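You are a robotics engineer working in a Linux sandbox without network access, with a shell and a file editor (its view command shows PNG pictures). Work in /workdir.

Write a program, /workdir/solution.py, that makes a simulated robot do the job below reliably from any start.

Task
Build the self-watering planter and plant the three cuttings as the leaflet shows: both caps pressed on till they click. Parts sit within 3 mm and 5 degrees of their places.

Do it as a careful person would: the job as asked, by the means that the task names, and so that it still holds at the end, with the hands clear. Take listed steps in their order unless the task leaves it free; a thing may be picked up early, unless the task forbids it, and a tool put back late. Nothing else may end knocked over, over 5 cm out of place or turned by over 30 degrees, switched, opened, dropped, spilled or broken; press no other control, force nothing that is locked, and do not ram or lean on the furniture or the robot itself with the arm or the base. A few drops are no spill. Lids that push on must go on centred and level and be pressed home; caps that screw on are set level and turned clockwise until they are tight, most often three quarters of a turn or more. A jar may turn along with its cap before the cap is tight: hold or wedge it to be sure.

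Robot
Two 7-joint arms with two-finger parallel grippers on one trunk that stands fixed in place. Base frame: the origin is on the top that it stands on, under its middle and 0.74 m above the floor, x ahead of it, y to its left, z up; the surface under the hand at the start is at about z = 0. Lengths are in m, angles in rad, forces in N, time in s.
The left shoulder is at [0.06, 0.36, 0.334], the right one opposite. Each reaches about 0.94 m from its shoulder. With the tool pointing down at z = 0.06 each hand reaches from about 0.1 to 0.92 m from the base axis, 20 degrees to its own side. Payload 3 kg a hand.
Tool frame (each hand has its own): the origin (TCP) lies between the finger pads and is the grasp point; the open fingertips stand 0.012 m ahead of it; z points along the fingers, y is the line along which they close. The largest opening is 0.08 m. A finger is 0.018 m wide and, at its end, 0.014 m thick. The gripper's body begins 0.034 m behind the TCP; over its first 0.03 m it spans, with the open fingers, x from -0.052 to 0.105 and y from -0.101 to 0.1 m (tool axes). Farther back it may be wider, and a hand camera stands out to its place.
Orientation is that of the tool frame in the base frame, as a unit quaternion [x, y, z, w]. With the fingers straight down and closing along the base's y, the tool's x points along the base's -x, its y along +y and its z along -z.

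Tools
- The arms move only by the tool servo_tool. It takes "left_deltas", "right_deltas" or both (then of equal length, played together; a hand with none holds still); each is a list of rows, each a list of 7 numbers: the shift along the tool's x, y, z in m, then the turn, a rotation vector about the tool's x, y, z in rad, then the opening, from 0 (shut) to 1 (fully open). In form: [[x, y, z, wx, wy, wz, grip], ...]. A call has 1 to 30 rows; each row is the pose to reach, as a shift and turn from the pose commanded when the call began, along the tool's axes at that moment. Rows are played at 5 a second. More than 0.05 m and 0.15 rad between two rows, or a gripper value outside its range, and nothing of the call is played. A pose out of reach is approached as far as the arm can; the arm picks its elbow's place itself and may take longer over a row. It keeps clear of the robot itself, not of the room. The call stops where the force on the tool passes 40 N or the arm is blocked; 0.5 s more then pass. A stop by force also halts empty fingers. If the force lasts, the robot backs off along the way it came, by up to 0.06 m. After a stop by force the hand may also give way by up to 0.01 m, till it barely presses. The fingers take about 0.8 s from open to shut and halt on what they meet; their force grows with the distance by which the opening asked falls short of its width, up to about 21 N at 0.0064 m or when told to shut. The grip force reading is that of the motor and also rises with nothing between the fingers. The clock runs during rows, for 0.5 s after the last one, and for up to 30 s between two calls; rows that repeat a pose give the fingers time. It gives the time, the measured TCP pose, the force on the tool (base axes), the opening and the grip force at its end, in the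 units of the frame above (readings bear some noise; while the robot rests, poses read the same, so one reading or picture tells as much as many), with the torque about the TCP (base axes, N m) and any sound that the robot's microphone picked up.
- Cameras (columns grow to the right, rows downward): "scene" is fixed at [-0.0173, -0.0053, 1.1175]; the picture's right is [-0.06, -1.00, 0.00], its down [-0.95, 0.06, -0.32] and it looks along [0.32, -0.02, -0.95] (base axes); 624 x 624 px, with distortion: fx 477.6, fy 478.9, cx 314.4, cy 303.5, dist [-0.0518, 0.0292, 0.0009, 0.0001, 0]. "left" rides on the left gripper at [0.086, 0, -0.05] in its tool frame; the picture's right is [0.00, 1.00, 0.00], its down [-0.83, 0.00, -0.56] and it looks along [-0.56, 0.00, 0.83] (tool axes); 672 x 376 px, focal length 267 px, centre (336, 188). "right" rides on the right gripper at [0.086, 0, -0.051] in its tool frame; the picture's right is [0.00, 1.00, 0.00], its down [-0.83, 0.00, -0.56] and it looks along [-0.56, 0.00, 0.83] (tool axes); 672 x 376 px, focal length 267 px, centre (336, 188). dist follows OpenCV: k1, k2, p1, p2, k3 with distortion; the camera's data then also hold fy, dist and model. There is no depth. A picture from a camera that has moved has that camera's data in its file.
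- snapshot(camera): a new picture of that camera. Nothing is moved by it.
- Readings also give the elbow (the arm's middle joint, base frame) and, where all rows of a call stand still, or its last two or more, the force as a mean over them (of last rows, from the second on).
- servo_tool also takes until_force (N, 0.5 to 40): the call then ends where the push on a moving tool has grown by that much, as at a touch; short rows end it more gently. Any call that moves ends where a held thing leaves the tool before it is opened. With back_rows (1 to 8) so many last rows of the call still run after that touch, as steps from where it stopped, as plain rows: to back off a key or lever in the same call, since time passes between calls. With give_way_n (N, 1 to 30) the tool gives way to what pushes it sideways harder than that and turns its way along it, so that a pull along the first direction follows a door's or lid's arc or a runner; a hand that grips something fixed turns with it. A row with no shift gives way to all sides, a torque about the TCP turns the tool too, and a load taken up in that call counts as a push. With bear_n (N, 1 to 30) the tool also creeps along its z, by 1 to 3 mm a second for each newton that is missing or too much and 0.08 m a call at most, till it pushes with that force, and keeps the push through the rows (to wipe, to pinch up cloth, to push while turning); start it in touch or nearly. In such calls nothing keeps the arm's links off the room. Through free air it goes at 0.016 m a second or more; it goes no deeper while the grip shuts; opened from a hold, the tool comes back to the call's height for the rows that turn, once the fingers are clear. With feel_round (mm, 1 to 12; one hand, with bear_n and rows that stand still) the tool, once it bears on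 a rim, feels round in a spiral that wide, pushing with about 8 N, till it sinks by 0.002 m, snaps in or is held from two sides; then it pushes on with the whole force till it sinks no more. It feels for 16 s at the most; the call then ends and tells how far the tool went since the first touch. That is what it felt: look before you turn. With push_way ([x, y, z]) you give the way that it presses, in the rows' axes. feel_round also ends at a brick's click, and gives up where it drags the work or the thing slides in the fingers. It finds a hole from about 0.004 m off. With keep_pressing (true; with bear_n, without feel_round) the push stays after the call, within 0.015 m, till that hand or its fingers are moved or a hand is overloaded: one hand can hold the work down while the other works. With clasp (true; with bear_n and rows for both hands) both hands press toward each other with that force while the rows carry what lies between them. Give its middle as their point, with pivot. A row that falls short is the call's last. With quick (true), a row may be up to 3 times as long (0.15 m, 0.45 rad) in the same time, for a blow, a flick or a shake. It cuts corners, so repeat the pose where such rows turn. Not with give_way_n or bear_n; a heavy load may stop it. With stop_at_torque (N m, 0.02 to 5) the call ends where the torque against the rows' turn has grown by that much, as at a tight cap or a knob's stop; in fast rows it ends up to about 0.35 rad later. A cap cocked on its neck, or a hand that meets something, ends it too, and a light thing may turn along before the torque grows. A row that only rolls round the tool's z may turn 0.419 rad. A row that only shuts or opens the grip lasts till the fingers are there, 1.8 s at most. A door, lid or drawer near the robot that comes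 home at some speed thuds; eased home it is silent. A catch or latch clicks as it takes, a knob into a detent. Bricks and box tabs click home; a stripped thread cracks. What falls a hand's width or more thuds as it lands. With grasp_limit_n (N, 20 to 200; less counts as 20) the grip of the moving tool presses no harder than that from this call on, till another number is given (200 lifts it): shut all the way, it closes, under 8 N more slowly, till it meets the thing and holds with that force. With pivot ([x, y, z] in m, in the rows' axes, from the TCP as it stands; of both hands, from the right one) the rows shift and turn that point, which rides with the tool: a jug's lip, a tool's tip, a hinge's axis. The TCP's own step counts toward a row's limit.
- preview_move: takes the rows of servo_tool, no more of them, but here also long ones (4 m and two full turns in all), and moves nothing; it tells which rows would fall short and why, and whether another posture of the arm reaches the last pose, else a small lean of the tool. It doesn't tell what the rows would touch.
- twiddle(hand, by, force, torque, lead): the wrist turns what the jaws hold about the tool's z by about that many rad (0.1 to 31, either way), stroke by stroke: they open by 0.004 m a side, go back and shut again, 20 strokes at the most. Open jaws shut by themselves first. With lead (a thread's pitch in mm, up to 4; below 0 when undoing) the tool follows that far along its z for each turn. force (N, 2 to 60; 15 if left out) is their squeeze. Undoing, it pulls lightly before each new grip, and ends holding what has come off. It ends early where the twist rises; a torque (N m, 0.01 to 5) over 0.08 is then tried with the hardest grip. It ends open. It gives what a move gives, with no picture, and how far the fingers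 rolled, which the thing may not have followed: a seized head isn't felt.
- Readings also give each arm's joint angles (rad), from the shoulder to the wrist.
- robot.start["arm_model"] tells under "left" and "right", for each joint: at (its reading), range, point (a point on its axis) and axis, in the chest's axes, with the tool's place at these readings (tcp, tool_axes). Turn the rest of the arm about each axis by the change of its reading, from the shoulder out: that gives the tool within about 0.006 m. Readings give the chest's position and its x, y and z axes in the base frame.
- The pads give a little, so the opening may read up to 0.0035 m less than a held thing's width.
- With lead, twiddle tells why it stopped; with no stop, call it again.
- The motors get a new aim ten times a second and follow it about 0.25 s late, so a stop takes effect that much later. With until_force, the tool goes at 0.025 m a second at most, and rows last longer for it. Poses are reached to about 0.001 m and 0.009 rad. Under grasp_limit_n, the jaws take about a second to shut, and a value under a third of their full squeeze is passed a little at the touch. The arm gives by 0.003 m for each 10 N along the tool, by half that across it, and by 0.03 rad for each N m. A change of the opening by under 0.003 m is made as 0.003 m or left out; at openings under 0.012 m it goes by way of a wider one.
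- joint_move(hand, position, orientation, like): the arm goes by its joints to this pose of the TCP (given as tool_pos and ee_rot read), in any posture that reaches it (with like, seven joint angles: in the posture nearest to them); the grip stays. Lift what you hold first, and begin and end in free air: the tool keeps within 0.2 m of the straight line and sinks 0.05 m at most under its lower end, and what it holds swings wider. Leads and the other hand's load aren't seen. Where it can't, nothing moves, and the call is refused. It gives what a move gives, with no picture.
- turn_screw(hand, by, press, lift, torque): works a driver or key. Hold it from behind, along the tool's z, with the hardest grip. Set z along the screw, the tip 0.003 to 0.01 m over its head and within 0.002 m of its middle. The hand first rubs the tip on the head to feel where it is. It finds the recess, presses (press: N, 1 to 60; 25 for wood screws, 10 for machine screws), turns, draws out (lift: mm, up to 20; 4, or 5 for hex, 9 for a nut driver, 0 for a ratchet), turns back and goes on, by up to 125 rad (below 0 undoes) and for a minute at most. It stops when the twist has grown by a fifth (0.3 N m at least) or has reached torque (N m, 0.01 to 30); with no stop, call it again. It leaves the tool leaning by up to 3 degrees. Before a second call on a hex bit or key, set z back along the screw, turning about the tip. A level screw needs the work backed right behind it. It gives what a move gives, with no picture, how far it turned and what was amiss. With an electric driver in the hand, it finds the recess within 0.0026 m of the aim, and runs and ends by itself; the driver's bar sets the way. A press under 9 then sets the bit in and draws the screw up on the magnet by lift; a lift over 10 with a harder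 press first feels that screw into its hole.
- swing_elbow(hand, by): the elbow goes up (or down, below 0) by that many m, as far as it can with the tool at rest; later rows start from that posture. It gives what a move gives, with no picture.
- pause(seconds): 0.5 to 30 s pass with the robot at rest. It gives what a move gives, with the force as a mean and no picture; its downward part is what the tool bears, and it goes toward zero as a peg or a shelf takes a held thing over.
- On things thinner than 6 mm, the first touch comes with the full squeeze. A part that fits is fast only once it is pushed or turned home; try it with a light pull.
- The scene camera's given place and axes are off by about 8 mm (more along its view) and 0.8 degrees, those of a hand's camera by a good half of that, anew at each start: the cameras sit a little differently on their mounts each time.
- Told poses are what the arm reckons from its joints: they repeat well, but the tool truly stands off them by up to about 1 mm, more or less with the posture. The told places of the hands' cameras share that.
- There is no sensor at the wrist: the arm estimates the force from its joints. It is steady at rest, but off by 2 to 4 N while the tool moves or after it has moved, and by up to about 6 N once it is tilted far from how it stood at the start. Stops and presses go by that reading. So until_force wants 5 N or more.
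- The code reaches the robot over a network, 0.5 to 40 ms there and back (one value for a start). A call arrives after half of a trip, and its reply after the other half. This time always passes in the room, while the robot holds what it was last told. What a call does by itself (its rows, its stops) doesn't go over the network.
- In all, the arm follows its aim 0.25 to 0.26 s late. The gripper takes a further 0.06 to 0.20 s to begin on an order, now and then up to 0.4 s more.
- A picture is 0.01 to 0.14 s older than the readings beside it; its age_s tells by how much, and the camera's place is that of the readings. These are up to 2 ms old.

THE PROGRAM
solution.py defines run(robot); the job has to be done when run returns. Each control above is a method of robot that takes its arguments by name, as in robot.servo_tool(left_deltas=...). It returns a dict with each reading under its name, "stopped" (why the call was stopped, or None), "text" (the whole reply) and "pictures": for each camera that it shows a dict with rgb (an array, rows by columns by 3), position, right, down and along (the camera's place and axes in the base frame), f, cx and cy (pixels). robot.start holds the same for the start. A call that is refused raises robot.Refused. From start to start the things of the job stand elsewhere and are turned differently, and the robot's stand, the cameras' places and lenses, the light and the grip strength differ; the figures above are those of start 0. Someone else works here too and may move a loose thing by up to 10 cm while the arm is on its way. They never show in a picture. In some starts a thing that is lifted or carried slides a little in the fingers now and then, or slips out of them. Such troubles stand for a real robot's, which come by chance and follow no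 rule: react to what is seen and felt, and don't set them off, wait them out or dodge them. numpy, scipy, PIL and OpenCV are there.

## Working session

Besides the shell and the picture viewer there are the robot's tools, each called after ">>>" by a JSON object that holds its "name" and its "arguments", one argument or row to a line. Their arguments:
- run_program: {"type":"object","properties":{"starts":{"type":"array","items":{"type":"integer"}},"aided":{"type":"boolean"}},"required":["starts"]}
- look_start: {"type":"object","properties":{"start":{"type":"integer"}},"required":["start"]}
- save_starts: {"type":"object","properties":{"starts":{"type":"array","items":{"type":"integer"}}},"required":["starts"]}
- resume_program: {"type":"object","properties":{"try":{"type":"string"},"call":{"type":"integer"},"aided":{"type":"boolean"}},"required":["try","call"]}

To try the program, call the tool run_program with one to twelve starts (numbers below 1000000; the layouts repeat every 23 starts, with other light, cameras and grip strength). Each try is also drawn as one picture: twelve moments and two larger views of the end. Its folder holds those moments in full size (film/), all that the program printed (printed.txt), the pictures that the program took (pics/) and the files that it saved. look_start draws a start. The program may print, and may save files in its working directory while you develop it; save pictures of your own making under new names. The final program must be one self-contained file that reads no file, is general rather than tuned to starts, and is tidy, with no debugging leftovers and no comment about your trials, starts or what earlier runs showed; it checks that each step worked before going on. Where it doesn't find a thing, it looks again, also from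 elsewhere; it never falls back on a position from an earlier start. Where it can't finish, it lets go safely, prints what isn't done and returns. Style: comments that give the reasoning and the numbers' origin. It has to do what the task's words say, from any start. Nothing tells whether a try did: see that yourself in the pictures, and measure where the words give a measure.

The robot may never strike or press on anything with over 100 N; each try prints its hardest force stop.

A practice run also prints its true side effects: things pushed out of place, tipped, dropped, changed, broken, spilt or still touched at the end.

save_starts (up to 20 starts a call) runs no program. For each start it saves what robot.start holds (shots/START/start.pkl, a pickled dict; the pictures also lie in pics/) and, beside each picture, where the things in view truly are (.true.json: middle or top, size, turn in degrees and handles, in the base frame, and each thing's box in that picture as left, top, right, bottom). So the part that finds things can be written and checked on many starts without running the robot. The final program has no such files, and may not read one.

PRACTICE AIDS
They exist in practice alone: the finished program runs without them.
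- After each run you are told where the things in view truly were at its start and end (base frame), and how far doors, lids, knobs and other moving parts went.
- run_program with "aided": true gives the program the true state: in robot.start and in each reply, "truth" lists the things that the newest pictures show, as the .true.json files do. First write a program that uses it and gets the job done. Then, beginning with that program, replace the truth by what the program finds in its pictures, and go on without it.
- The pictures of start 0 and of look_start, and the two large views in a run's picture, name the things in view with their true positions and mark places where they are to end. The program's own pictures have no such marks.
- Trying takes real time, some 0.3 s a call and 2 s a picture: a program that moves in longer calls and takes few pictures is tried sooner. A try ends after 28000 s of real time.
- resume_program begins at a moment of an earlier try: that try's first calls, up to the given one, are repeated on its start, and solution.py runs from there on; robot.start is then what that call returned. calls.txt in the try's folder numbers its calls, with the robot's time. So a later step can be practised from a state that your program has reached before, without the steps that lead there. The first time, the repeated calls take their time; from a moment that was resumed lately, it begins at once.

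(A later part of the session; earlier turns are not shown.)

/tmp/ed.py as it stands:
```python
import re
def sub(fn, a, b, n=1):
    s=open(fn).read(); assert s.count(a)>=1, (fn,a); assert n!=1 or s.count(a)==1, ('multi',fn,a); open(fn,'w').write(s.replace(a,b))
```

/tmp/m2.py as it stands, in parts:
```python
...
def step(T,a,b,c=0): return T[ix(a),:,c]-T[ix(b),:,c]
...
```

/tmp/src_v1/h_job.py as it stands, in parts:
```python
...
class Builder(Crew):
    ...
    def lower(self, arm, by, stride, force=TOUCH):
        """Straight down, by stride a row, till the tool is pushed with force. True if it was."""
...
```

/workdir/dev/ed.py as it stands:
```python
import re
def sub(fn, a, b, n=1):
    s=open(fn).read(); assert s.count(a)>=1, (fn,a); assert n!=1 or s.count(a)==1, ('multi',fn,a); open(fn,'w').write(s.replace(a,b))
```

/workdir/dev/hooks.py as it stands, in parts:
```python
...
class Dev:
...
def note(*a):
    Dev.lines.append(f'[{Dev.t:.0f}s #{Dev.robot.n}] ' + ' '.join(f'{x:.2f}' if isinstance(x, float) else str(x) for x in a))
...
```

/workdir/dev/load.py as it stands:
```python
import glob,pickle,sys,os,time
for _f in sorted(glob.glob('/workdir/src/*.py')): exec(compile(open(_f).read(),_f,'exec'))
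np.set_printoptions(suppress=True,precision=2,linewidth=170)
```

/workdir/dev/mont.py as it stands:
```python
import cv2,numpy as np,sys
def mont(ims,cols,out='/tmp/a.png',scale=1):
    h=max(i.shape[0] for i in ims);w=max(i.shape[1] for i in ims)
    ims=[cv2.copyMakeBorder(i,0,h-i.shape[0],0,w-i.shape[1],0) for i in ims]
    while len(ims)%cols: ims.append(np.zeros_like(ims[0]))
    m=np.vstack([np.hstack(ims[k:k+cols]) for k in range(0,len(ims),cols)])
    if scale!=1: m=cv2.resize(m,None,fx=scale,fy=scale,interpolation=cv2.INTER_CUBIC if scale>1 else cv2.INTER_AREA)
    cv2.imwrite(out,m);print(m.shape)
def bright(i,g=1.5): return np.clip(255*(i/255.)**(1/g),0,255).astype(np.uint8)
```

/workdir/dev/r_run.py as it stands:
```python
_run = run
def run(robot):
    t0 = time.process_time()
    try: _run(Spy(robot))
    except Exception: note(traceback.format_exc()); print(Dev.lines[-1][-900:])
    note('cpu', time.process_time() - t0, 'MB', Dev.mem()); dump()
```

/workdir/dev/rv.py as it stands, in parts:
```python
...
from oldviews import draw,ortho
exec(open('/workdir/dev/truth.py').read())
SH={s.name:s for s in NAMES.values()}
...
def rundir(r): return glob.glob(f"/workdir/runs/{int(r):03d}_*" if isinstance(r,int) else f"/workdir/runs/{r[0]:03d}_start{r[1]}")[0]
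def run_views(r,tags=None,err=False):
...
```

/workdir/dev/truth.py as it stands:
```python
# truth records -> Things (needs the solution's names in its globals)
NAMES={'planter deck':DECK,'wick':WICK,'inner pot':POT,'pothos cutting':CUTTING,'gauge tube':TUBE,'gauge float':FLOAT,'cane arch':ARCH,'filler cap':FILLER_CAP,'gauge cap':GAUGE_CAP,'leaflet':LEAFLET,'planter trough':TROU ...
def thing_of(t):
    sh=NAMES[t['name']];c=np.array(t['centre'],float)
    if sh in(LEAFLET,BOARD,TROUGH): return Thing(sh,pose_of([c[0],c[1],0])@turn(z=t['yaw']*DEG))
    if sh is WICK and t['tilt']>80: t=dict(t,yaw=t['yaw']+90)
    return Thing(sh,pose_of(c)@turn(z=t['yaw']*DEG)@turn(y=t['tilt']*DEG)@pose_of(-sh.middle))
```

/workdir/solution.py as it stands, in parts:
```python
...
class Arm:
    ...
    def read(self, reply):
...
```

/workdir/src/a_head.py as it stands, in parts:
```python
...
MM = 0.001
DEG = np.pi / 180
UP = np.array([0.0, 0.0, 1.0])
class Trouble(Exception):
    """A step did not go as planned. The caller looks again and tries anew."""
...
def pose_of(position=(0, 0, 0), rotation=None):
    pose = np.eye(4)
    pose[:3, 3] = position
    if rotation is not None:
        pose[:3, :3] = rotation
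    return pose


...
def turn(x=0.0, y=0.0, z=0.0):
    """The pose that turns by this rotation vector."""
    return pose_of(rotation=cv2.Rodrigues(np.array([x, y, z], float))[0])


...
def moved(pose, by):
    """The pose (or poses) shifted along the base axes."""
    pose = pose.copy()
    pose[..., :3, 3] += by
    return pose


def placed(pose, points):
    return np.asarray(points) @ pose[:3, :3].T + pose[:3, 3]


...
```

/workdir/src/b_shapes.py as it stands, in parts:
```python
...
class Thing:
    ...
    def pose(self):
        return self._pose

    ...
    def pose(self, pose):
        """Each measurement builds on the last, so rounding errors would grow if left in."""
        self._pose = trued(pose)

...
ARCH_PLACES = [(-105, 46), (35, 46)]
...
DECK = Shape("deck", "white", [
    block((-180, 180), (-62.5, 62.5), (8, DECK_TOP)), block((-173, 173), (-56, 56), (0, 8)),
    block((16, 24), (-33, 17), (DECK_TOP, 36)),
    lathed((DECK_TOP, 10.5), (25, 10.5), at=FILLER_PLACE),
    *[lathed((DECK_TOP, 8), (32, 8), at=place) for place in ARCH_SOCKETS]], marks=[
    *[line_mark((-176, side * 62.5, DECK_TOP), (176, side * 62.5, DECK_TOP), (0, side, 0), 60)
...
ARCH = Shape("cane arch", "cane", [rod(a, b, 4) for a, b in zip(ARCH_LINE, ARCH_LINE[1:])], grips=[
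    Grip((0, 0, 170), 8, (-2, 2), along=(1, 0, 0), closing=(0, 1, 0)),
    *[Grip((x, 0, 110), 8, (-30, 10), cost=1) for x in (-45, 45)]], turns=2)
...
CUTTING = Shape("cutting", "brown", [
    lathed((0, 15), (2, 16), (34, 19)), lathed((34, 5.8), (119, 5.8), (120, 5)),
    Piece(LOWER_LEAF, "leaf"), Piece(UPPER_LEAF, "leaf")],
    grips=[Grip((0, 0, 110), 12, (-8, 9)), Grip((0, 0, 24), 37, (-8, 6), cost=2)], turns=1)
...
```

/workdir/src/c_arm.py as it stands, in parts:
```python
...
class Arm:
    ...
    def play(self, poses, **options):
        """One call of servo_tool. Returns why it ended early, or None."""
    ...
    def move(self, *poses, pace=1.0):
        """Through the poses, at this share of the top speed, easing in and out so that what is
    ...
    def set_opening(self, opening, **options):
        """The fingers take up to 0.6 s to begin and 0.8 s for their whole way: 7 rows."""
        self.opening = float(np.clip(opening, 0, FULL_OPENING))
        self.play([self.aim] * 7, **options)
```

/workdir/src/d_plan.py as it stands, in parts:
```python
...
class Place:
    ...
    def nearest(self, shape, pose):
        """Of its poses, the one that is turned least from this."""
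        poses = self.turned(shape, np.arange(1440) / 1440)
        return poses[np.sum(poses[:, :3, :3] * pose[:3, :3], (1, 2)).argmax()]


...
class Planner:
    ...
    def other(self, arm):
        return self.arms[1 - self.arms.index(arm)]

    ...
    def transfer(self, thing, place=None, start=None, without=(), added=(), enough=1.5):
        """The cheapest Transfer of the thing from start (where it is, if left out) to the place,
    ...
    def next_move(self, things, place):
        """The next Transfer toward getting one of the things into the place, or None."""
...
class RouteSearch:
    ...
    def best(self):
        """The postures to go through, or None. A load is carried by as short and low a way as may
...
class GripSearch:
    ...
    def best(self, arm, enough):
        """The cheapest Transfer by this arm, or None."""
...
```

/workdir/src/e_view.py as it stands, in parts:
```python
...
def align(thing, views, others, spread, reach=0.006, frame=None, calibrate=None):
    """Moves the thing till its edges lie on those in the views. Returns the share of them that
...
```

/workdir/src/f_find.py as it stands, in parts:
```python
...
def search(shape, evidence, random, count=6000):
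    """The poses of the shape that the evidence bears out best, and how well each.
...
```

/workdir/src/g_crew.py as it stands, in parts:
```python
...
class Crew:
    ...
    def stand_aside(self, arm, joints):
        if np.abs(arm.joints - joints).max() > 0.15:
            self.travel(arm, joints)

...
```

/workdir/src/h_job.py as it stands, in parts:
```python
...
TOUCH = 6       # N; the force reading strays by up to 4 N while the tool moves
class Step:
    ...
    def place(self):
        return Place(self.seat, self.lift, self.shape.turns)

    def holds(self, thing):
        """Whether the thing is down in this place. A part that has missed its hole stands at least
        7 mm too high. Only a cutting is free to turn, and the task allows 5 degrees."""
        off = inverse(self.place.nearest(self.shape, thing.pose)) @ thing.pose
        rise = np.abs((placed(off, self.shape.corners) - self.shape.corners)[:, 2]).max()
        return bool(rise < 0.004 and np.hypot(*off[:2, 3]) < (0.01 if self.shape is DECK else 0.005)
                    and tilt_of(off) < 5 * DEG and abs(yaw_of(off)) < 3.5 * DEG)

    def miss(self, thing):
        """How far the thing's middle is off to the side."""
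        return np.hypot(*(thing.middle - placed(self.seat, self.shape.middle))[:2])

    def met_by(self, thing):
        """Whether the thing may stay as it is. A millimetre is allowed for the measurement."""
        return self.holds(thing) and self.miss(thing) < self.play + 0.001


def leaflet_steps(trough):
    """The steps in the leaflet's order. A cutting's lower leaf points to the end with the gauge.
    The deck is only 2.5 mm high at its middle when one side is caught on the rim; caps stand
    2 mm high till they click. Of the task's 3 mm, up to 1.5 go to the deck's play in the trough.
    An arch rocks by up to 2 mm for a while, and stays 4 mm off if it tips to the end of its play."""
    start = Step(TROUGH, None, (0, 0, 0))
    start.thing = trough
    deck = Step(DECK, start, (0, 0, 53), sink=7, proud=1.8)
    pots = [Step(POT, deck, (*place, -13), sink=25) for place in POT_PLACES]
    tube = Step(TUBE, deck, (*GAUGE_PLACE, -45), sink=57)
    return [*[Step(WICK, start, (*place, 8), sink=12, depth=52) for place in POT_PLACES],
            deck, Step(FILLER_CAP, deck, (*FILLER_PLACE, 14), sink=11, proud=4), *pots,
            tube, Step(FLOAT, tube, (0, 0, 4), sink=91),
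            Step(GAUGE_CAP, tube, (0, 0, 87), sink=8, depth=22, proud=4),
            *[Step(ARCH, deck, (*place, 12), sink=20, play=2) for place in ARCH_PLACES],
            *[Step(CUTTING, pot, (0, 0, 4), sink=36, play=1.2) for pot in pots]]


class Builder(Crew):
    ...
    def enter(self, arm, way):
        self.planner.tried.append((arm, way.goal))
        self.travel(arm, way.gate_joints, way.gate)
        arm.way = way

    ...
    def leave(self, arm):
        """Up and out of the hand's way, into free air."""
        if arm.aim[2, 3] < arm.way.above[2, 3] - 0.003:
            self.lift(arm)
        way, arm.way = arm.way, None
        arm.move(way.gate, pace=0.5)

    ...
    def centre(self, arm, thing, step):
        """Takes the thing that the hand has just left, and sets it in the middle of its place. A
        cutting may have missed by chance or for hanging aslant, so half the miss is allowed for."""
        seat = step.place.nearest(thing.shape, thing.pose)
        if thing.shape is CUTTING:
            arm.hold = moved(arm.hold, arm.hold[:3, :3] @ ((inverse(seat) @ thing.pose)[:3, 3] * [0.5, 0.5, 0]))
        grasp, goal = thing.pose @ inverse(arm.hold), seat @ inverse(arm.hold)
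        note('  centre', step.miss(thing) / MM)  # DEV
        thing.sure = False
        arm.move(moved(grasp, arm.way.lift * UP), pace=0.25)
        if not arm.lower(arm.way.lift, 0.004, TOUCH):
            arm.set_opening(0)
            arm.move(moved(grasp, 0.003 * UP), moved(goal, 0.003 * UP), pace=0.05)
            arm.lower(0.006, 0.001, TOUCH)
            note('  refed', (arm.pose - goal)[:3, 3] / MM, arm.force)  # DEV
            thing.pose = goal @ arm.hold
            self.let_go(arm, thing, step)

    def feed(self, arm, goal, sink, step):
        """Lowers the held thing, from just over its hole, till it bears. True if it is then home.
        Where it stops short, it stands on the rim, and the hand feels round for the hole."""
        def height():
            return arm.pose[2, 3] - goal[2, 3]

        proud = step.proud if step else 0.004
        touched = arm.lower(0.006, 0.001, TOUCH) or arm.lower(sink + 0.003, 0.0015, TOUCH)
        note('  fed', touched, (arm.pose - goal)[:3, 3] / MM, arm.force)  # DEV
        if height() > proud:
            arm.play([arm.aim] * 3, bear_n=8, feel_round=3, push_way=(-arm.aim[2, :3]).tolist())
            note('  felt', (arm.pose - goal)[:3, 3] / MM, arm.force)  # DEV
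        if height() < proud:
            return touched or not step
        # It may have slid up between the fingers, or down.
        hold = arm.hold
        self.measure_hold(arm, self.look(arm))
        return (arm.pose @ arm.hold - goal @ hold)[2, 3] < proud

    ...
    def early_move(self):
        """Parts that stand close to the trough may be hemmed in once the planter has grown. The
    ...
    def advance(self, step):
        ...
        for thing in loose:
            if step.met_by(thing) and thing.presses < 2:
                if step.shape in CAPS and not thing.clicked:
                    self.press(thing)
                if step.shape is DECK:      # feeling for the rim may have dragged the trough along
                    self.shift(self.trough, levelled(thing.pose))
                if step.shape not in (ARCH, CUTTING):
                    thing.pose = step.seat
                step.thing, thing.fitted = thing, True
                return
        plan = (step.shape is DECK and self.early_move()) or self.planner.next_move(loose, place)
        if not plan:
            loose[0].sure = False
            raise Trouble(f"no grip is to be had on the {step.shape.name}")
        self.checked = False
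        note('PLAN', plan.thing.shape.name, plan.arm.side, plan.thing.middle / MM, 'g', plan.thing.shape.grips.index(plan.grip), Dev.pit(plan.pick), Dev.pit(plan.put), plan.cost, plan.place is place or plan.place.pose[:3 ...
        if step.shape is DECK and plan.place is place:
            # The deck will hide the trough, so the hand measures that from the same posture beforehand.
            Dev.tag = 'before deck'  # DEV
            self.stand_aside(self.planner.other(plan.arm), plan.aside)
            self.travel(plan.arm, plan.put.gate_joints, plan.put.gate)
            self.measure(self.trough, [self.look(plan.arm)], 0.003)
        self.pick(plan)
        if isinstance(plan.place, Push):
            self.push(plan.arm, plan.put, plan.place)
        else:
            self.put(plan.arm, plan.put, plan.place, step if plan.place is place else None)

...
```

```bash
cd /workdir && export OMP_NUM_THREADS=1 && cat dev/r_rock.py | head -40; cat > dev/t_arch.py <<'E'
# ./py dev/t_arch.py run start... : each arch's sideways offset at its middle (mm, +x), view by view
from rv import *
run=int(sys.argv[1])
for s in map(int,sys.argv[2:]):
    V,A,T=run_views((run,s),err=True);d=pickle.load(open(rundir((run,s))+'/dev.pkl','rb'))
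    deck=[t for t in V[-1].things if t.shape is DECK][0];print('==',s)
    for k,pl in enumerate(ARCH_PLACES):
        seat=deck.pose@pose_of(np.array([*pl,12])*MM);out=[]
        for v in V:
            v.arm.camera_error=v.e['err']
            ar=[t for t in v.things if t.shape is ARCH and not t.held and np.linalg.norm(t.pose[:3,3]-seat[:3,3])<.01]
            if not ar: continue
            ot=[t for t in v.things if t is not ar[0] and not t.held];best=[]
            for tip in(0,-2.5,2.5):
                t=Thing(ARCH,seat@turn(x=tip*DEG));sup,c=align(t,[v],ot,[.001,.0005,.001,.025,.005,.01],.005,frame=seat);best.append((sup,c,(t.middle-placed(seat,ARCH.middle))[0]/MM))
            sup,c,x=max(best)
            if c>80 and sup>.6: out.append(f"{v.n}{v.tag[0]}:{x:.1f}")
        print(k,' '.join(out))
E
./py dev/t_arch.py 38 230 231 236 232 234
```

```text
class A(Arm):
    def __init__(s, robot, side, opening):
        s.robot, s.side, s.snapped, s.opening = robot, side, False, opening
        s.read(robot.pause(seconds=0.5)); s.aim = s.pose
def rod(robot, side, n=7):
    out = []
    for k in range(n):
        rgb = robot.snapshot(camera=side)['pictures'][side]['rgb'].astype(float)
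        band = rgb[ROW:ROW + 8, 286:386].mean(0); w = ((band[:, 0] - band[:, 2]) / (band[:, 0] + band[:, 2] + 20) - 0.12).clip(0)
        out.append((w @ np.arange(100)) / max(w.sum(), 1e-6) - 50); time.sleep(0.09)
    return np.array(out)
ROW = 200
def run(robot):
    L = A(robot, 'left', 0.0)
    zero = rod(robot, 'left', 1)[0]; print('zero', zero, L.force)
    for k in range(3):
        for op in (0.0122, 0.017):
            L.set_opening(op); print(op, round(L.width * 1e3, 1), rod(robot, 'left') - zero, L.force)
        L.set_opening(0); print('shut', rod(robot, 'left', 1) - zero, L.force)
== 230
0 620l:2.1 629l:-2.7 638l:0.2 669l:0.4 691h:-0.3 694h:-0.4 702l:-0.5 726h:-0.3 729h:-0.6 737l:-0.4 764h:0.1 767h:0.1 775l:0.1 784l:0.1 789c:0.1 793c:-0.5 800c:0.6 804c:2.7
1 669l:0.2 691h:-0.1 694h:-0.2 702l:3.2 726h:2.7 729h:2.6 737l:2.6 764h:3.0 767h:3.1 775l:3.0 784l:3.1 789c:3.2 793c:2.8 800c:3.5 804c:3.0
== 231
0 725l:-4.4 734l:-0.2 766l:0.1 791h:-0.6 794h:-0.7 802l:-0.8 811l:-0.7 833h:0.9 836h:0.9 844l:0.7 929h:0.6 932h:0.6 940l:0.6 949l:0.6 955c:0.5 964c:-0.8 972c:0.2 977c:0.8
1 766l:-0.5 791h:-0.1 794h:-0.7 802l:2.5 811l:2.2 819p:1.3 833h:3.1 836h:3.3 844l:3.0 929h:3.0 932h:3.0 940l:3.0 949l:3.1 955c:2.9 964c:1.9 972c:2.1 977c:2.6
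== 236
0 620l:0.1 652l:3.5 675h:2.9 678h:2.9 686l:3.0 713h:4.1 716h:3.8 724l:4.1 750h:3.2 753h:3.1 761l:3.4 770l:3.2 776c:2.8 784c:2.4 790c:3.5 794c:3.4
1 652l:0.2 661p:0.8 675h:-0.2 678h:-0.3 686l:-0.2 713h:0.7 716h:0.4 724l:0.6 750h:-0.2 753h:-0.3 761l:-0.3 770l:-0.3 776c:0.1 784c:-0.8 790c:-0.1 794c:-0.3
== 232
0 645l:-0.7 677l:-0.4 699h:-0.5 702h:-0.2 710l:-0.5 737h:0.1 740h:-0.0 748l:0.0 770h:0.5 773h:0.4 781l:0.4 790l:0.4 797c:0.0 806c:-0.6 810c:-0.1
1 677l:-1.1 683p:-0.1 699h:-0.3 702h:-0.6 710l:-0.2 737h:0.5 740h:0.3 748l:0.2 770h:0.2 773h:0.1 781l:0.2 790l:0.3 797c:-0.1 806c:-0.5 810c:-0.5 817c:-0.2
== 234
0 624l:-1.8 648h:-1.8 656l:-0.0 677h:-0.0 680h:0.1 688l:0.2 697l:0.2 718h:-0.2 721h:-0.2 729l:-0.1 738l:-0.0 747l:-0.1 770h:0.2 773h:0.2 781l:0.3 797i:-0.1 801i:0.2 810p:-0.1 812p:0.1 818l:0.3 823h:-0.0 826h:0.1 834l:0.1 843l:-0.0 852l:0.0 861l:-0.2 868c:-0.5 878c:0.1 883c:0.3
1 656l:-0.3 677h:-0.2 680h:-0.0 688l:0.0 697l:-0.0 718h:-0.3 721h:-0.3 729l:-0.2 738l:-0.1 747l:-0.1 770h:-0.0 773h:-0.0 781l:0.1 793i:0.2 797i:-0.3 801i:0.1 805i:-0.3 810p:-0.3 812p:-0.3 815p:-0.5 818l:-0.1 823h:-0.4 826h:-0.3 834l:-0.2 843l:-0.4 852l:-0.4 861l:-0.4 868c:0.1 874c:-0.2 878c:-0.2 883c:0.2
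```

```bash
cd /workdir && cat > /tmp/e4.py <<'E'
import sys; sys.path.insert(0,'/workdir/dev')
from ed import sub
F='/workdir/src/h_job.py'
sub(F,'''    2 mm high till they click. Of the task's 3 mm, up to 1.5 go to the deck's play in the trough.
    An arch rocks by up to 2 mm for a while, and stays 4 mm off if it tips to the end of its play."""''',
'''    2 mm high till they click. Of the task's 3 mm, up to 1.5 go to the deck's play in the trough.
    An arch that a jolt tips to the end of its play stays there, with its middle 3 mm off."""''')
sub(F,'sink=20, play=2)','sink=20, play=1.2)')
sub(F,'''        """Whether the thing may stay as it is. A millimetre is allowed for the measurement."""
        return self.holds(thing) and self.miss(thing) < self.play + 0.001
''','''        """Whether the thing may stay as it is. 0.7 mm are allowed for the measurement."""
        return self.holds(thing) and self.miss(thing) < self.play + 0.0007
''')
sub(F,'''        """Takes the thing that the hand has just left, and sets it in the middle of its place. A
        cutting may have missed by chance or for hanging aslant, so half the miss is allowed for."""
        seat = step.place.nearest(thing.shape, thing.pose)
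        if thing.shape is CUTTING:
''','''        """Takes the thing under the hand, and sets it in the middle of its place. An arch need only
        be tipped upright. A cutting has to be lifted; it may have missed by chance or for hanging
        aslant, so half the miss is allowed for."""
        seat, rise = step.place.nearest(thing.shape, thing.pose), 0.001 * UP
        if thing.shape is CUTTING:
            rise = 0.003 * UP
''')
sub(F,'''            arm.move(moved(grasp, 0.003 * UP), moved(goal, 0.003 * UP), pace=0.05)
            arm.lower(0.006, 0.001, TOUCH)
''','''            arm.move(moved(grasp, rise), moved(goal, rise), pace=0.05)
            arm.lower(rise[2] + 0.003, 0.001, TOUCH)
''')
sub(F,'''    def feed(self, arm, goal, sink, step):
''','''    def straighten(self, plan, step):
        """Goes back to a part that is down in its place but off its middle, and centres it."""
        arm = plan.arm
        self.stand_aside(self.planner.other(arm), plan.aside)
        arm.set_opening(plan.grip.openings[0])
        self.enter(arm, plan.pick)
        arm.grip, arm.hold = plan.grip, plan.hold
        self.centre(arm, plan.thing, step)
        self.leave(arm)

    def feed(self, arm, goal, sink, step):
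''')
sub(F,'''                step.thing, thing.fitted = thing, True
                return
        plan = (step.shape is DECK and self.early_move()) or self.planner.next_move(loose, place)
        if not plan:
            loose[0].sure = False
            raise Trouble(f"no grip is to be had on the {step.shape.name}")
        self.checked = False
''','''                step.thing, thing.fitted = thing, True
                return
        self.checked = False
        for thing in loose:
            plan = step.holds(thing) and not step.met_by(thing) and self.planner.transfer(thing)
            if plan:
                note('PLAN straighten', thing.shape.name, plan.arm.side, step.miss(thing) / MM, Dev.pit(plan.pick), plan.cost)  # DEV
                return self.straighten(plan, step)
        plan = (step.shape is DECK and self.early_move()) or self.planner.next_move(loose, place)
        if not plan:
            loose[0].sure = False
            raise Trouble(f"no grip is to be had on the {step.shape.name}")
''')
E
./py /tmp/e4.py && ./build dev/r_run.py && grep -h "sits cutting" runs/03[78]*/log.txt | wc -l; ./py - <<'E'
# final-check misses of cuttings and arches in the last runs
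import sys; sys.path.insert(0,'/workdir/dev')
import glob,re,numpy as np
for sh,h in(('cutting',60),('cane arch',87.5)):
    r=[]
    for f in sorted(glob.glob('/workdir/runs/03[4578]*/log.txt')):
        L=[l for l in open(f) if 'sits '+sh in l]
        n=re.search(r'#(\d+)',L[-1])[1] if L else None
        for l in L:
            if f'#{n}]' in l:
                m=re.search(r'\[([^\]]*)\] ([\d.]+) err',l);o=np.array(m[1].split(),float);r.append((np.hypot(*o[:2]),float(m[2]),f[-11:-8]))
    print(sh,len(r),np.percentile([x[0] for x in r],[50,90,97,100]).round(1),np.percentile([x[1] for x in r],[50,80,90,97,100]).round(1))
    print(sorted(r,key=lambda x:-x[0])[:6])
E
```

```text
2637 solution.py
133
cutting 93 [0.8 1.3 1.5 1.8] [0.5 0.7 0.9 1.2 2. ]
[(np.float64(1.8248287590894658), 0.18, '221'), (np.float64(1.5811388300841898), 0.4, '232'), (np.float64(1.5811388300841898), 1.0, '233'), (np.float64(1.4560219778561037), 0.49, '228'), (np.float64(1.4317821063276353), 0.25, '225'), (np.float64(1.392838827718412), 0.3, '213')]
cane arch 62 [0.5 1.3 1.8 3. ] [0.4 0.6 1.  1.9 2.7]
[(np.float64(3.0), 0.97, '228'), (np.float64(1.9924858845171274), 1.62, '228'), (np.float64(1.7691806012954132), 2.71, '219'), (np.float64(1.7029386365926402), 0.67, '231'), (np.float64(1.6155494421403511), 0.69, '229'), (np.float64(1.4212670403551897), 0.59, '233')]
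```

>>> {"name": "run_program", "arguments": {
  "starts": [238,240,241,242,243,244,245,246]
}}

```text
start 238: the program ran to its end; ended at 1569 s after 974 calls; force stops 0; side effects: none; picture: runs/039_start238/film.png
truly, at the start (base frame, m): planter deck middle [0.471, 0.332, 0.018], turned 177.0 degrees; inner pot middle [0.416, 0.12, 0.02], turned -2.0 degrees; pothos cutting middle [0.504, -0.385, 0.06], turned -121.0 degrees; wick middle [0.178, -0.315, 0.018], turned 18.0 degrees; inner pot middle [0.178, -0.053, 0.02], turned -179.0 degrees; pothos cutting middle [0.321, -0.346, 0.065], turned -5.0 degrees; wick middle [0.472, -0.217, 0.018], turned 141.0 degrees; inner pot middle [0.428, -0.155, 0.02], turned -87.0 degrees; pothos cutting middle [0.276, -0.528, 0.06], turned -169.0 degrees; gauge tube middle [0.086, -0.183, 0.048], turned -6.0 degrees; gauge float middle [0.235, -0.39, 0.058], turned -90.0 degrees; cane arch middle [0.415, -0.282, 0.092], turned -90.0 degrees; cane arch middle [0.415, -0.407, 0.092], turned -90.0 degrees; filler cap middle [0.187, 0.187, 0.01], turned -135.0 degrees; gauge cap middle [0.365, 0.449, 0.015], turned -69.0 degrees; leaflet middle [0.665, -0.03, 0.133], turned -91.0 degrees
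truly, at the end (base frame, m): planter deck middle [0.296, 0.0, 0.071], turned -90.0 degrees; inner pot middle [0.288, 0.116, 0.06], turned -99.0 degrees; pothos cutting middle [0.288, 0.023, 0.104], turned -90.0 degrees; inner pot middle [0.288, 0.026, 0.06], turned -64.0 degrees; pothos cutting middle [0.288, 0.114, 0.104], turned -89.0 degrees; inner pot middle [0.288, -0.065, 0.06], turned -125.0 degrees; pothos cutting middle [0.287, -0.066, 0.104], turned -90.0 degrees; gauge tube middle [0.268, -0.14, 0.056], turned 145.0 degrees; gauge float middle [0.269, -0.14, 0.065], turned 56.0 degrees; cane arch middle [0.342, 0.105, 0.153], turned -90.0 degrees; cane arch middle [0.341, -0.035, 0.152], turned 90.0 degrees; filler cap middle [0.324, -0.14, 0.078], turned 134.0 degrees; gauge cap middle [0.268, -0.14, 0.114], turned 58.0 degrees
Trouble: the left hand was stopped: out of reach.
The planter is built and planted.

start 240: the program ran to its end; ended at 1549 s after 998 calls; force stops 0; side effects: none; picture: runs/039_start240/film.png
truly, at the start (base frame, m): planter deck middle [0.296, 0.505, 0.018], turned 171.0 degrees; wick middle [0.138, -0.114, 0.018], turned -28.0 degrees; inner pot middle [0.181, 0.271, 0.02], turned -84.0 degrees; pothos cutting middle [0.453, 0.108, 0.06], turned 175.0 degrees; wick middle [0.305, -0.299, 0.018], turned 81.0 degrees; inner pot middle [0.411, 0.363, 0.02], turned 9.0 degrees; pothos cutting middle [0.163, 0.098, 0.06], turned -27.0 degrees; wick middle [0.486, -0.04, 0.018], turned 157.0 degrees; inner pot middle [0.436, 0.253, 0.02], turned 113.0 degrees; pothos cutting middle [0.539, -0.292, 0.06], turned -4.0 degrees; gauge tube middle [0.428, 0.05, 0.048], turned 154.0 degrees;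 gauge float middle [0.197, -0.181, 0.058], turned -92.0 degrees; cane arch middle [0.38, -0.08, 0.092], turned -92.0 degrees; cane arch middle [0.376, -0.205, 0.092], turned -92.0 degrees; filler cap middle [0.15, 0.67, 0.01], turned 90.0 degrees; gauge cap middle [0.372, 0.64, 0.015], turned -134.0 degrees
truly, at the end (base frame, m): planter deck middle [0.295, 0.201, 0.071], turned -90.0 degrees; inner pot middle [0.287, 0.136, 0.06], turned -36.0 degrees; pothos cutting middle [0.286, 0.134, 0.104], turned -89.0 degrees; inner pot middle [0.287, 0.315, 0.06], turned 17.0 degrees; pothos cutting middle [0.286, 0.314, 0.104], turned -90.0 degrees; inner pot middle [0.286, 0.226, 0.06], turned -7.0 degrees; pothos cutting middle [0.287, 0.224, 0.104], turned -90.0 degrees; gauge tube middle [0.267, 0.061, 0.056], turned -173.0 degrees; gauge float middle [0.268, 0.06, 0.065], turned 140.0 degrees; cane arch middle [0.341, 0.306, 0.152], turned 90.0 degrees; cane arch middle [0.341, 0.166, 0.152], turned -90.0 degrees; filler cap middle [0.324, 0.061, 0.077], turned 152.0 degrees; gauge cap middle [0.267, 0.061, 0.114], turned -94.0 degrees
Trouble: a part slipped out of the right hand.
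Trouble: a part slipped out of the right hand.
The planter is built and planted.

start 241: the program ran to its end; ended at 1346 s after 838 calls; force stops 0; side effects: none; picture: runs/039_start241/film.png
truly, at the start (base frame, m): planter deck middle [0.42, 0.405, 0.018], turned 2.0 degrees; wick middle [0.335, -0.448, 0.018], turned -128.0 degrees; inner pot middle [0.175, 0.042, 0.02], turned -42.0 degrees; pothos cutting middle [0.057, -0.211, 0.06], turned -64.0 degrees; wick middle [0.431, -0.025, 0.018], turned 76.0 degrees; inner pot middle [0.425, 0.052, 0.02], turned 12.0 degrees; pothos cutting middle [0.584, -0.313, 0.06], turned 101.0 degrees; wick middle [0.4, -0.425, 0.018], turned 79.0 degrees; inner pot middle [0.499, -0.085, 0.02], turned 171.0 degrees; pothos cutting middle [0.322, -0.33, 0.065], turned 10.0 degrees; gauge tube middle [0.505, -0.23, 0.048], turned -138.0 degrees; gauge float middle [0.235, -0.29, 0.058], turned -90.0 degrees; cane arch middle [0.415, -0.183, 0.092], turned -90.0 degrees; cane arch middle [0.415, -0.308, 0.092], turned -90.0 degrees; filler cap middle [0.411, 0.257, 0.01], turned 14.0 degrees; gauge cap middle [0.324, 0.558, 0.015], turned 155.0 degrees
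truly, at the end (base frame, m): planter deck middle [0.295, 0.101, 0.071], turned -90.0 degrees; inner pot middle [0.288, 0.216, 0.06], turned 154.0 degrees; pothos cutting middle [0.286, 0.034, 0.104], turned -89.0 degrees; inner pot middle [0.288, 0.126, 0.06], turned -49.0 degrees; pothos cutting middle [0.287, 0.124, 0.104], turned -90.0 degrees; inner pot middle [0.288, 0.035, 0.06], turned -53.0 degrees; pothos cutting middle [0.287, 0.214, 0.104], turned -90.0 degrees; gauge tube middle [0.267, -0.04, 0.056], turned 112.0 degrees; gauge float middle [0.268, -0.04, 0.065], turned -166.0 degrees; cane arch middle [0.341, 0.206, 0.152], turned -90.0 degrees; cane arch middle [0.341, 0.066, 0.152], turned -90.0 degrees; filler cap middle [0.323, -0.039, 0.077], turned 172.0 degrees; gauge cap middle [0.267, -0.04, 0.114], turned 15.0 degrees
The planter is built and planted.

start 242: the program ran to its end; ended at 1490 s after 934 calls; force stops 0; side effects: none; picture: runs/039_start242/film.png
truly, at the start (base frame, m): planter deck middle [0.543, 0.412, 0.018], turned 72.0 degrees; wick middle [0.494, -0.19, 0.018], turned 94.0 degrees; inner pot middle [0.413, 0.135, 0.02], turned 47.0 degrees; pothos cutting middle [0.513, -0.381, 0.06], turned -124.0 degrees; wick middle [0.511, -0.145, 0.018], turned 81.0 degrees; inner pot middle [0.449, 0.044, 0.02], turned -97.0 degrees; pothos cutting middle [0.442, -0.117, 0.06], turned -61.0 degrees; inner pot middle [0.133, -0.033, 0.02], turned -47.0 degrees; pothos cutting middle [0.31, -0.491, 0.06], turned 133.0 degrees; gauge tube middle [0.153, -0.248, 0.048], turned -10.0 degrees; gauge float middle [0.235, -0.39, 0.058], turned -90.0 degrees; cane arch middle [0.415, -0.283, 0.092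], turned -90.0 degrees; cane arch middle [0.415, -0.408, 0.092], turned -90.0 degrees; filler cap middle [0.201, 0.42, 0.01], turned 136.0 degrees; gauge cap middle [0.188, 0.124, 0.015], turned 59.0 degrees; leaflet middle [0.638, -0.015, 0.133], turned -88.0 degrees
truly, at the end (base frame, m): planter deck middle [0.296, 0.001, 0.071], turned -90.0 degrees; inner pot middle [0.287, 0.116, 0.06], turned -56.0 degrees; pothos cutting middle [0.287, 0.025, 0.104], turned -90.0 degrees; inner pot middle [0.288, 0.027, 0.06], turned -18.0 degrees; pothos cutting middle [0.286, 0.115, 0.104], turned -90.0 degrees; wick middle [0.287, -0.065, 0.026], turned -141.0 degrees; inner pot middle [0.287, -0.064, 0.06], turned -149.0 degrees; pothos cutting middle [0.287, -0.066, 0.104], turned -90.0 degrees; gauge tube middle [0.267, -0.139, 0.056], turned 87.0 degrees; gauge float middle [0.267, -0.138, 0.065], turned -154.0 degrees; cane arch middle [0.341, 0.106, 0.152], turned -90.0 degrees; cane arch middle [0.341, -0.034, 0.152], turned 90.0 degrees; filler cap middle [0.324, -0.139, 0.077], turned -49.0 degrees; gauge cap middle [0.267, -0.139, 0.114], turned 41.0 degrees
The planter is built and planted.

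start 243: the program ran to its end; ended at 1454 s after 925 calls; force stops 0; side effects: none; picture: runs/039_start243/film.png
truly, at the start (base frame, m): planter deck middle [0.316, 0.409, 0.018], turned 7.0 degrees; wick middle [0.137, 0.114, 0.018], turned -69.0 degrees; inner pot middle [0.417, 0.272, 0.02], turned 60.0 degrees; pothos cutting middle [0.321, -0.161, 0.065], turned -20.0 degrees; wick middle [0.189, -0.076, 0.018], turned 165.0 degrees; inner pot middle [0.459, 0.142, 0.02], turned -114.0 degrees; pothos cutting middle [0.087, -0.149, 0.06], turned 136.0 degrees; wick middle [0.118, -0.246, 0.018], turned -86.0 degrees; inner pot middle [0.471, 0.007, 0.02], turned 131.0 degrees; pothos cutting middle [0.52, -0.189, 0.06], turned 87.0 degrees; gauge tube middle [0.304, -0.416, 0.048], turned 53.0 degrees; gauge float middle [0.235, -0.29, 0.058], turned -90.0 degrees; cane arch middle [0.415, -0.183, 0.092], turned -90.0 degrees; cane arch middle [0.415, -0.308, 0.092], turned -90.0 degrees; filler cap middle [0.335, 0.572, 0.01], turned -152.0 degrees; gauge cap middle [0.075, 0.171, 0.015], turned -71.0 degrees
truly, at the end (base frame, m): planter deck middle [0.295, 0.1, 0.071], turned -90.0 degrees; inner pot middle [0.287, 0.034, 0.06], turned -51.0 degrees; pothos cutting middle [0.286, 0.213, 0.104], turned -90.0 degrees; inner pot middle [0.287, 0.214, 0.06], turned -156.0 degrees; pothos cutting middle [0.287, 0.032, 0.104], turned -90.0 degrees; inner pot middle [0.287, 0.124, 0.06], turned 18.0 degrees; pothos cutting middle [0.286, 0.123, 0.104], turned -90.0 degrees; gauge tube middle [0.267, -0.04, 0.056], turned -60.0 degrees; gauge float middle [0.267, -0.04, 0.065], turned 75.0 degrees; cane arch middle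 [0.341, 0.205, 0.152], turned -90.0 degrees; cane arch middle [0.341, 0.065, 0.152], turned -90.0 degrees; filler cap middle [0.323, -0.04, 0.077], turned 62.0 degrees; gauge cap middle [0.267, -0.04, 0.115], turned 42.0 degrees
Trouble: something is not where it was.
The planter is built and planted.

start 244: the program ran to its end; ended at 1424 s after 906 calls; force stops 0; side effects: none; picture: runs/039_start244/film.png
truly, at the start (base frame, m): planter deck middle [0.323, 0.431, 0.018], turned -10.0 degrees; wick middle [0.022, -0.166, 0.018], turned -90.0 degrees; inner pot middle [0.455, 0.263, 0.02], turned 178.0 degrees; pothos cutting middle [0.075, -0.152, 0.06], turned -73.0 degrees; wick middle [0.603, -0.277, 0.018], turned 158.0 degrees; inner pot middle [0.416, 0.124, 0.02], turned -166.0 degrees; pothos cutting middle [0.524, -0.218, 0.06], turned -110.0 degrees; wick middle [0.106, -0.03, 0.018], turned 138.0 degrees; inner pot middle [0.466, 0.031, 0.02], turned -51.0 degrees; pothos cutting middle [0.416, -0.064, 0.06], turned -179.0 degrees; gauge tube middle [0.425, -0.385, 0.048], turned 71.0 degrees; gauge float middle [0.241, -0.277, 0.058], turned -90.0 degrees; cane arch middle [0.421, -0.169, 0.092], turned -90.0 degrees; cane arch middle [0.421, -0.294, 0.092], turned -90.0 degrees; filler cap middle [0.284, 0.63, 0.01], turned -115.0 degrees; gauge cap middle [0.193, 0.591, 0.015], turned -20.0 degrees
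truly, at the end (base frame, m): planter deck middle [0.296, 0.1, 0.071], turned -90.0 degrees; inner pot middle [0.288, 0.034, 0.06], turned 157.0 degrees; pothos cutting middle [0.288, 0.032, 0.104], turned -89.0 degrees; inner pot middle [0.287, 0.214, 0.06], turned 77.0 degrees; pothos cutting middle [0.287, 0.123, 0.104], turned -90.0 degrees; inner pot middle [0.288, 0.124, 0.06], turned 24.0 degrees; pothos cutting middle [0.286, 0.213, 0.104], turned -90.0 degrees; gauge tube middle [0.267, -0.04, 0.056], turned -32.0 degrees; gauge float middle [0.267, -0.04, 0.065], turned -92.0 degrees; cane arch middle [0.341, 0.205, 0.152], turned -90.0 degrees; cane arch middle [0.341, 0.065, 0.152], turned -90.0 degrees; filler cap middle [0.324, -0.04, 0.077], turned -133.0 degrees; gauge cap middle [0.267, -0.04, 0.114], turned -44.0 degrees
The planter is built and planted.

start 245: the program ran to its end; ended at 1543 s after 954 calls; force stops 0; side effects: none; picture: runs/039_start245/film.png
truly, at the start (base frame, m): planter deck middle [0.483, 0.095, 0.018], turned -172.0 degrees; inner pot middle [0.453, -0.043, 0.02], turned 106.0 degrees; pothos cutting middle [0.23, -0.74, 0.06], turned -142.0 degrees; wick middle [0.441, -0.369, 0.018], turned 106.0 degrees; inner pot middle [0.242, 0.039, 0.02], turned 30.0 degrees; pothos cutting middle [0.122, -0.644, 0.06], turned 59.0 degrees; inner pot middle [0.472, -0.299, 0.02], turned 166.0 degrees; pothos cutting middle [0.501, -0.728, 0.06], turned 10.0 degrees; gauge tube middle [0.129, -0.508, 0.048], turned 40.0 degrees; gauge float middle [0.256, -0.586, 0.058], turned -86.0 degrees; cane arch middle [0.429, -0.467, 0.092], turned -86.0 degrees; cane arch middle [0.437, -0.591,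 0.092], turned -86.0 degrees; filler cap middle [0.244, 0.326, 0.01], turned 179.0 degrees; gauge cap middle [0.134, 0.124, 0.015], turned 111.0 degrees; parts board middle [0.348, -0.535, 0.015], turned -86.0 degrees; leaflet middle [0.65, -0.302, 0.133], turned -94.0 degrees
truly, at the end (base frame, m): planter deck middle [0.296, -0.201, 0.071], turned -90.0 degrees; inner pot middle [0.288, -0.177, 0.06], turned -133.0 degrees; pothos cutting middle [0.287, -0.267, 0.104], turned -90.0 degrees; inner pot middle [0.288, -0.086, 0.06], turned -71.0 degrees; pothos cutting middle [0.286, -0.087, 0.104], turned -89.0 degrees; inner pot middle [0.288, -0.265, 0.06], turned -51.0 degrees; pothos cutting middle [0.287, -0.178, 0.104], turned -90.0 degrees; gauge tube middle [0.268, -0.341, 0.056], turned -95.0 degrees; gauge float middle [0.268, -0.341, 0.065], turned 13.0 degrees; cane arch middle [0.342, -0.096, 0.152], turned 90.0 degrees; cane arch middle [0.342, -0.236, 0.152], turned -90.0 degrees; filler cap middle [0.324, -0.341, 0.077], turned -114.0 degrees; gauge cap middle [0.268, -0.341, 0.114], turned -72.0 degrees
The planter is built and planted.

start 246: the program ran to its end; ended at 1359 s after 876 calls; force stops 0; side effects: none; picture: runs/039_start246/film.png
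truly, at the start (base frame, m): planter deck middle [0.417, 0.424, 0.018], turned -178.0 degrees; wick middle [0.134, 0.103, 0.018], turned 107.0 degrees; inner pot middle [0.423, 0.244, 0.02], turned 128.0 degrees; pothos cutting middle [0.507, -0.367, 0.06], turned -110.0 degrees; wick middle [0.388, -0.403, 0.018], turned 123.0 degrees; inner pot middle [0.503, -0.112, 0.02], turned 158.0 degrees; pothos cutting middle [0.566, -0.237, 0.06], turned 99.0 degrees; wick middle [0.168, 0.078, 0.018], turned -36.0 degrees; inner pot middle [0.49, 0.06, 0.02], turned 135.0 degrees; pothos cutting middle [0.338, -0.461, 0.06], turned 163.0 degrees; gauge tube middle [0.151, -0.231, 0.048], turned -94.0 degrees; gauge float middle [0.225, -0.275, 0.058], turned -90.0 degrees; cane arch middle [0.406, -0.169, 0.092], turned -90.0 degrees; cane arch middle [0.405, -0.294, 0.092], turned -90.0 degrees; filler cap middle [0.203, 0.406, 0.01], turned 5.0 degrees; gauge cap middle [0.152, 0.239, 0.015], turned 122.0 degrees
truly, at the end (base frame, m): planter deck middle [0.295, 0.101, 0.071], turned -90.0 degrees; inner pot middle [0.287, 0.215, 0.06], turned 50.0 degrees; pothos cutting middle [0.287, 0.125, 0.104], turned -90.0 degrees; inner pot middle [0.287, 0.035, 0.06], turned -142.0 degrees; pothos cutting middle [0.287, 0.215, 0.104], turned -90.0 degrees; inner pot middle [0.287, 0.125, 0.06], turned -111.0 degrees; pothos cutting middle [0.286, 0.033, 0.104], turned -90.0 degrees; gauge tube middle [0.266, -0.039, 0.056], turned 24.0 degrees; cane arch middle [0.342, 0.205, 0.152], turned -90.0 degrees; cane arch middle [0.341, 0.065, 0.152], turned -90.0 degrees; filler cap middle [0.322, -0.04, 0.077], turned -163.0 degrees; gauge cap middle [0.266, -0.039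, 0.114], turned 65.0 degrees
Trouble: something is not where it was.
The planter is built and planted.
```

```bash
cd /workdir && cp -r src bak/src_run039; for f in runs/039_start*/log.txt; do echo "== ${f:14:3} centre: $(grep -c ' centre ' $f) checks: $(grep -c 'sits deck' $f)"; grep "PLAN straighten\|TROUBLE\|early touch\|SHORT" $f | cut -c1-210; done
```

```text
== 238 centre: 7 checks: 3
[491s #300] SHORT 415, -1.562] left_elbow: [0.1169, 0.1069, 0.5329] left hand out of reach, approached as far as the arm can: row 3 (row 3: the arm would meet the robot's body; short by 0.003 m and 0.0 rad) rig
[491s #300] TROUBLE the left hand was stopped: out of reach
[1472s #921] PLAN straighten cane arch left 3.26 p3y-89 0.02
[1505s #937] PLAN straighten cane arch left 2.53 p42y90 0.45
== 240 centre: 5 checks: 2
[779s #526] TROUBLE a part slipped out of the right hand
[1308s #850] TROUBLE a part slipped out of the right hand
== 241 centre: 1 checks: 2
== 242 centre: 4 checks: 2
== 243 centre: 4 checks: 2
[694s #456] TROUBLE something is not where it was
== 244 centre: 8 checks: 2
== 245 centre: 5 checks: 2
[1204s #763] PLAN straighten cane arch right 2.61 p21y90 0.05
== 246 centre: 4 checks: 2
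[623s #434] TROUBLE something is not where it was
```

```bash
cd /workdir && cat build && ./build && wc -l solution.py && awk 'length>120' solution.py | head; grep -n "DEV\|note(\|Dev\.\|find.log" solution.py | head; ./py -c "import ast,sys; ast.parse(open('solution.py').read()); print('syntax ok')"; ./py -m pyflakes solution.py 2>&1 | head; grep -n "DEV" src/*.py | wc -l
```

```text
#!/bin/bash
# ./build            final solution.py
# ./build dev/x.py   sources + dev hooks + that runner
cd /workdir
if [ -z "$1" ]; then cat src/*.py | sed '/# DEV$/d' > solution.py; else cat src/*.py dev/truth.py dev/hooks.py "$@" > solution.py; fi
python3 -c "import ast;ast.parse(open('solution.py').read())" && wc -l solution.py
2512 solution.py
2512 solution.py
syntax ok
python3.13: No module named pyflakes
47
```

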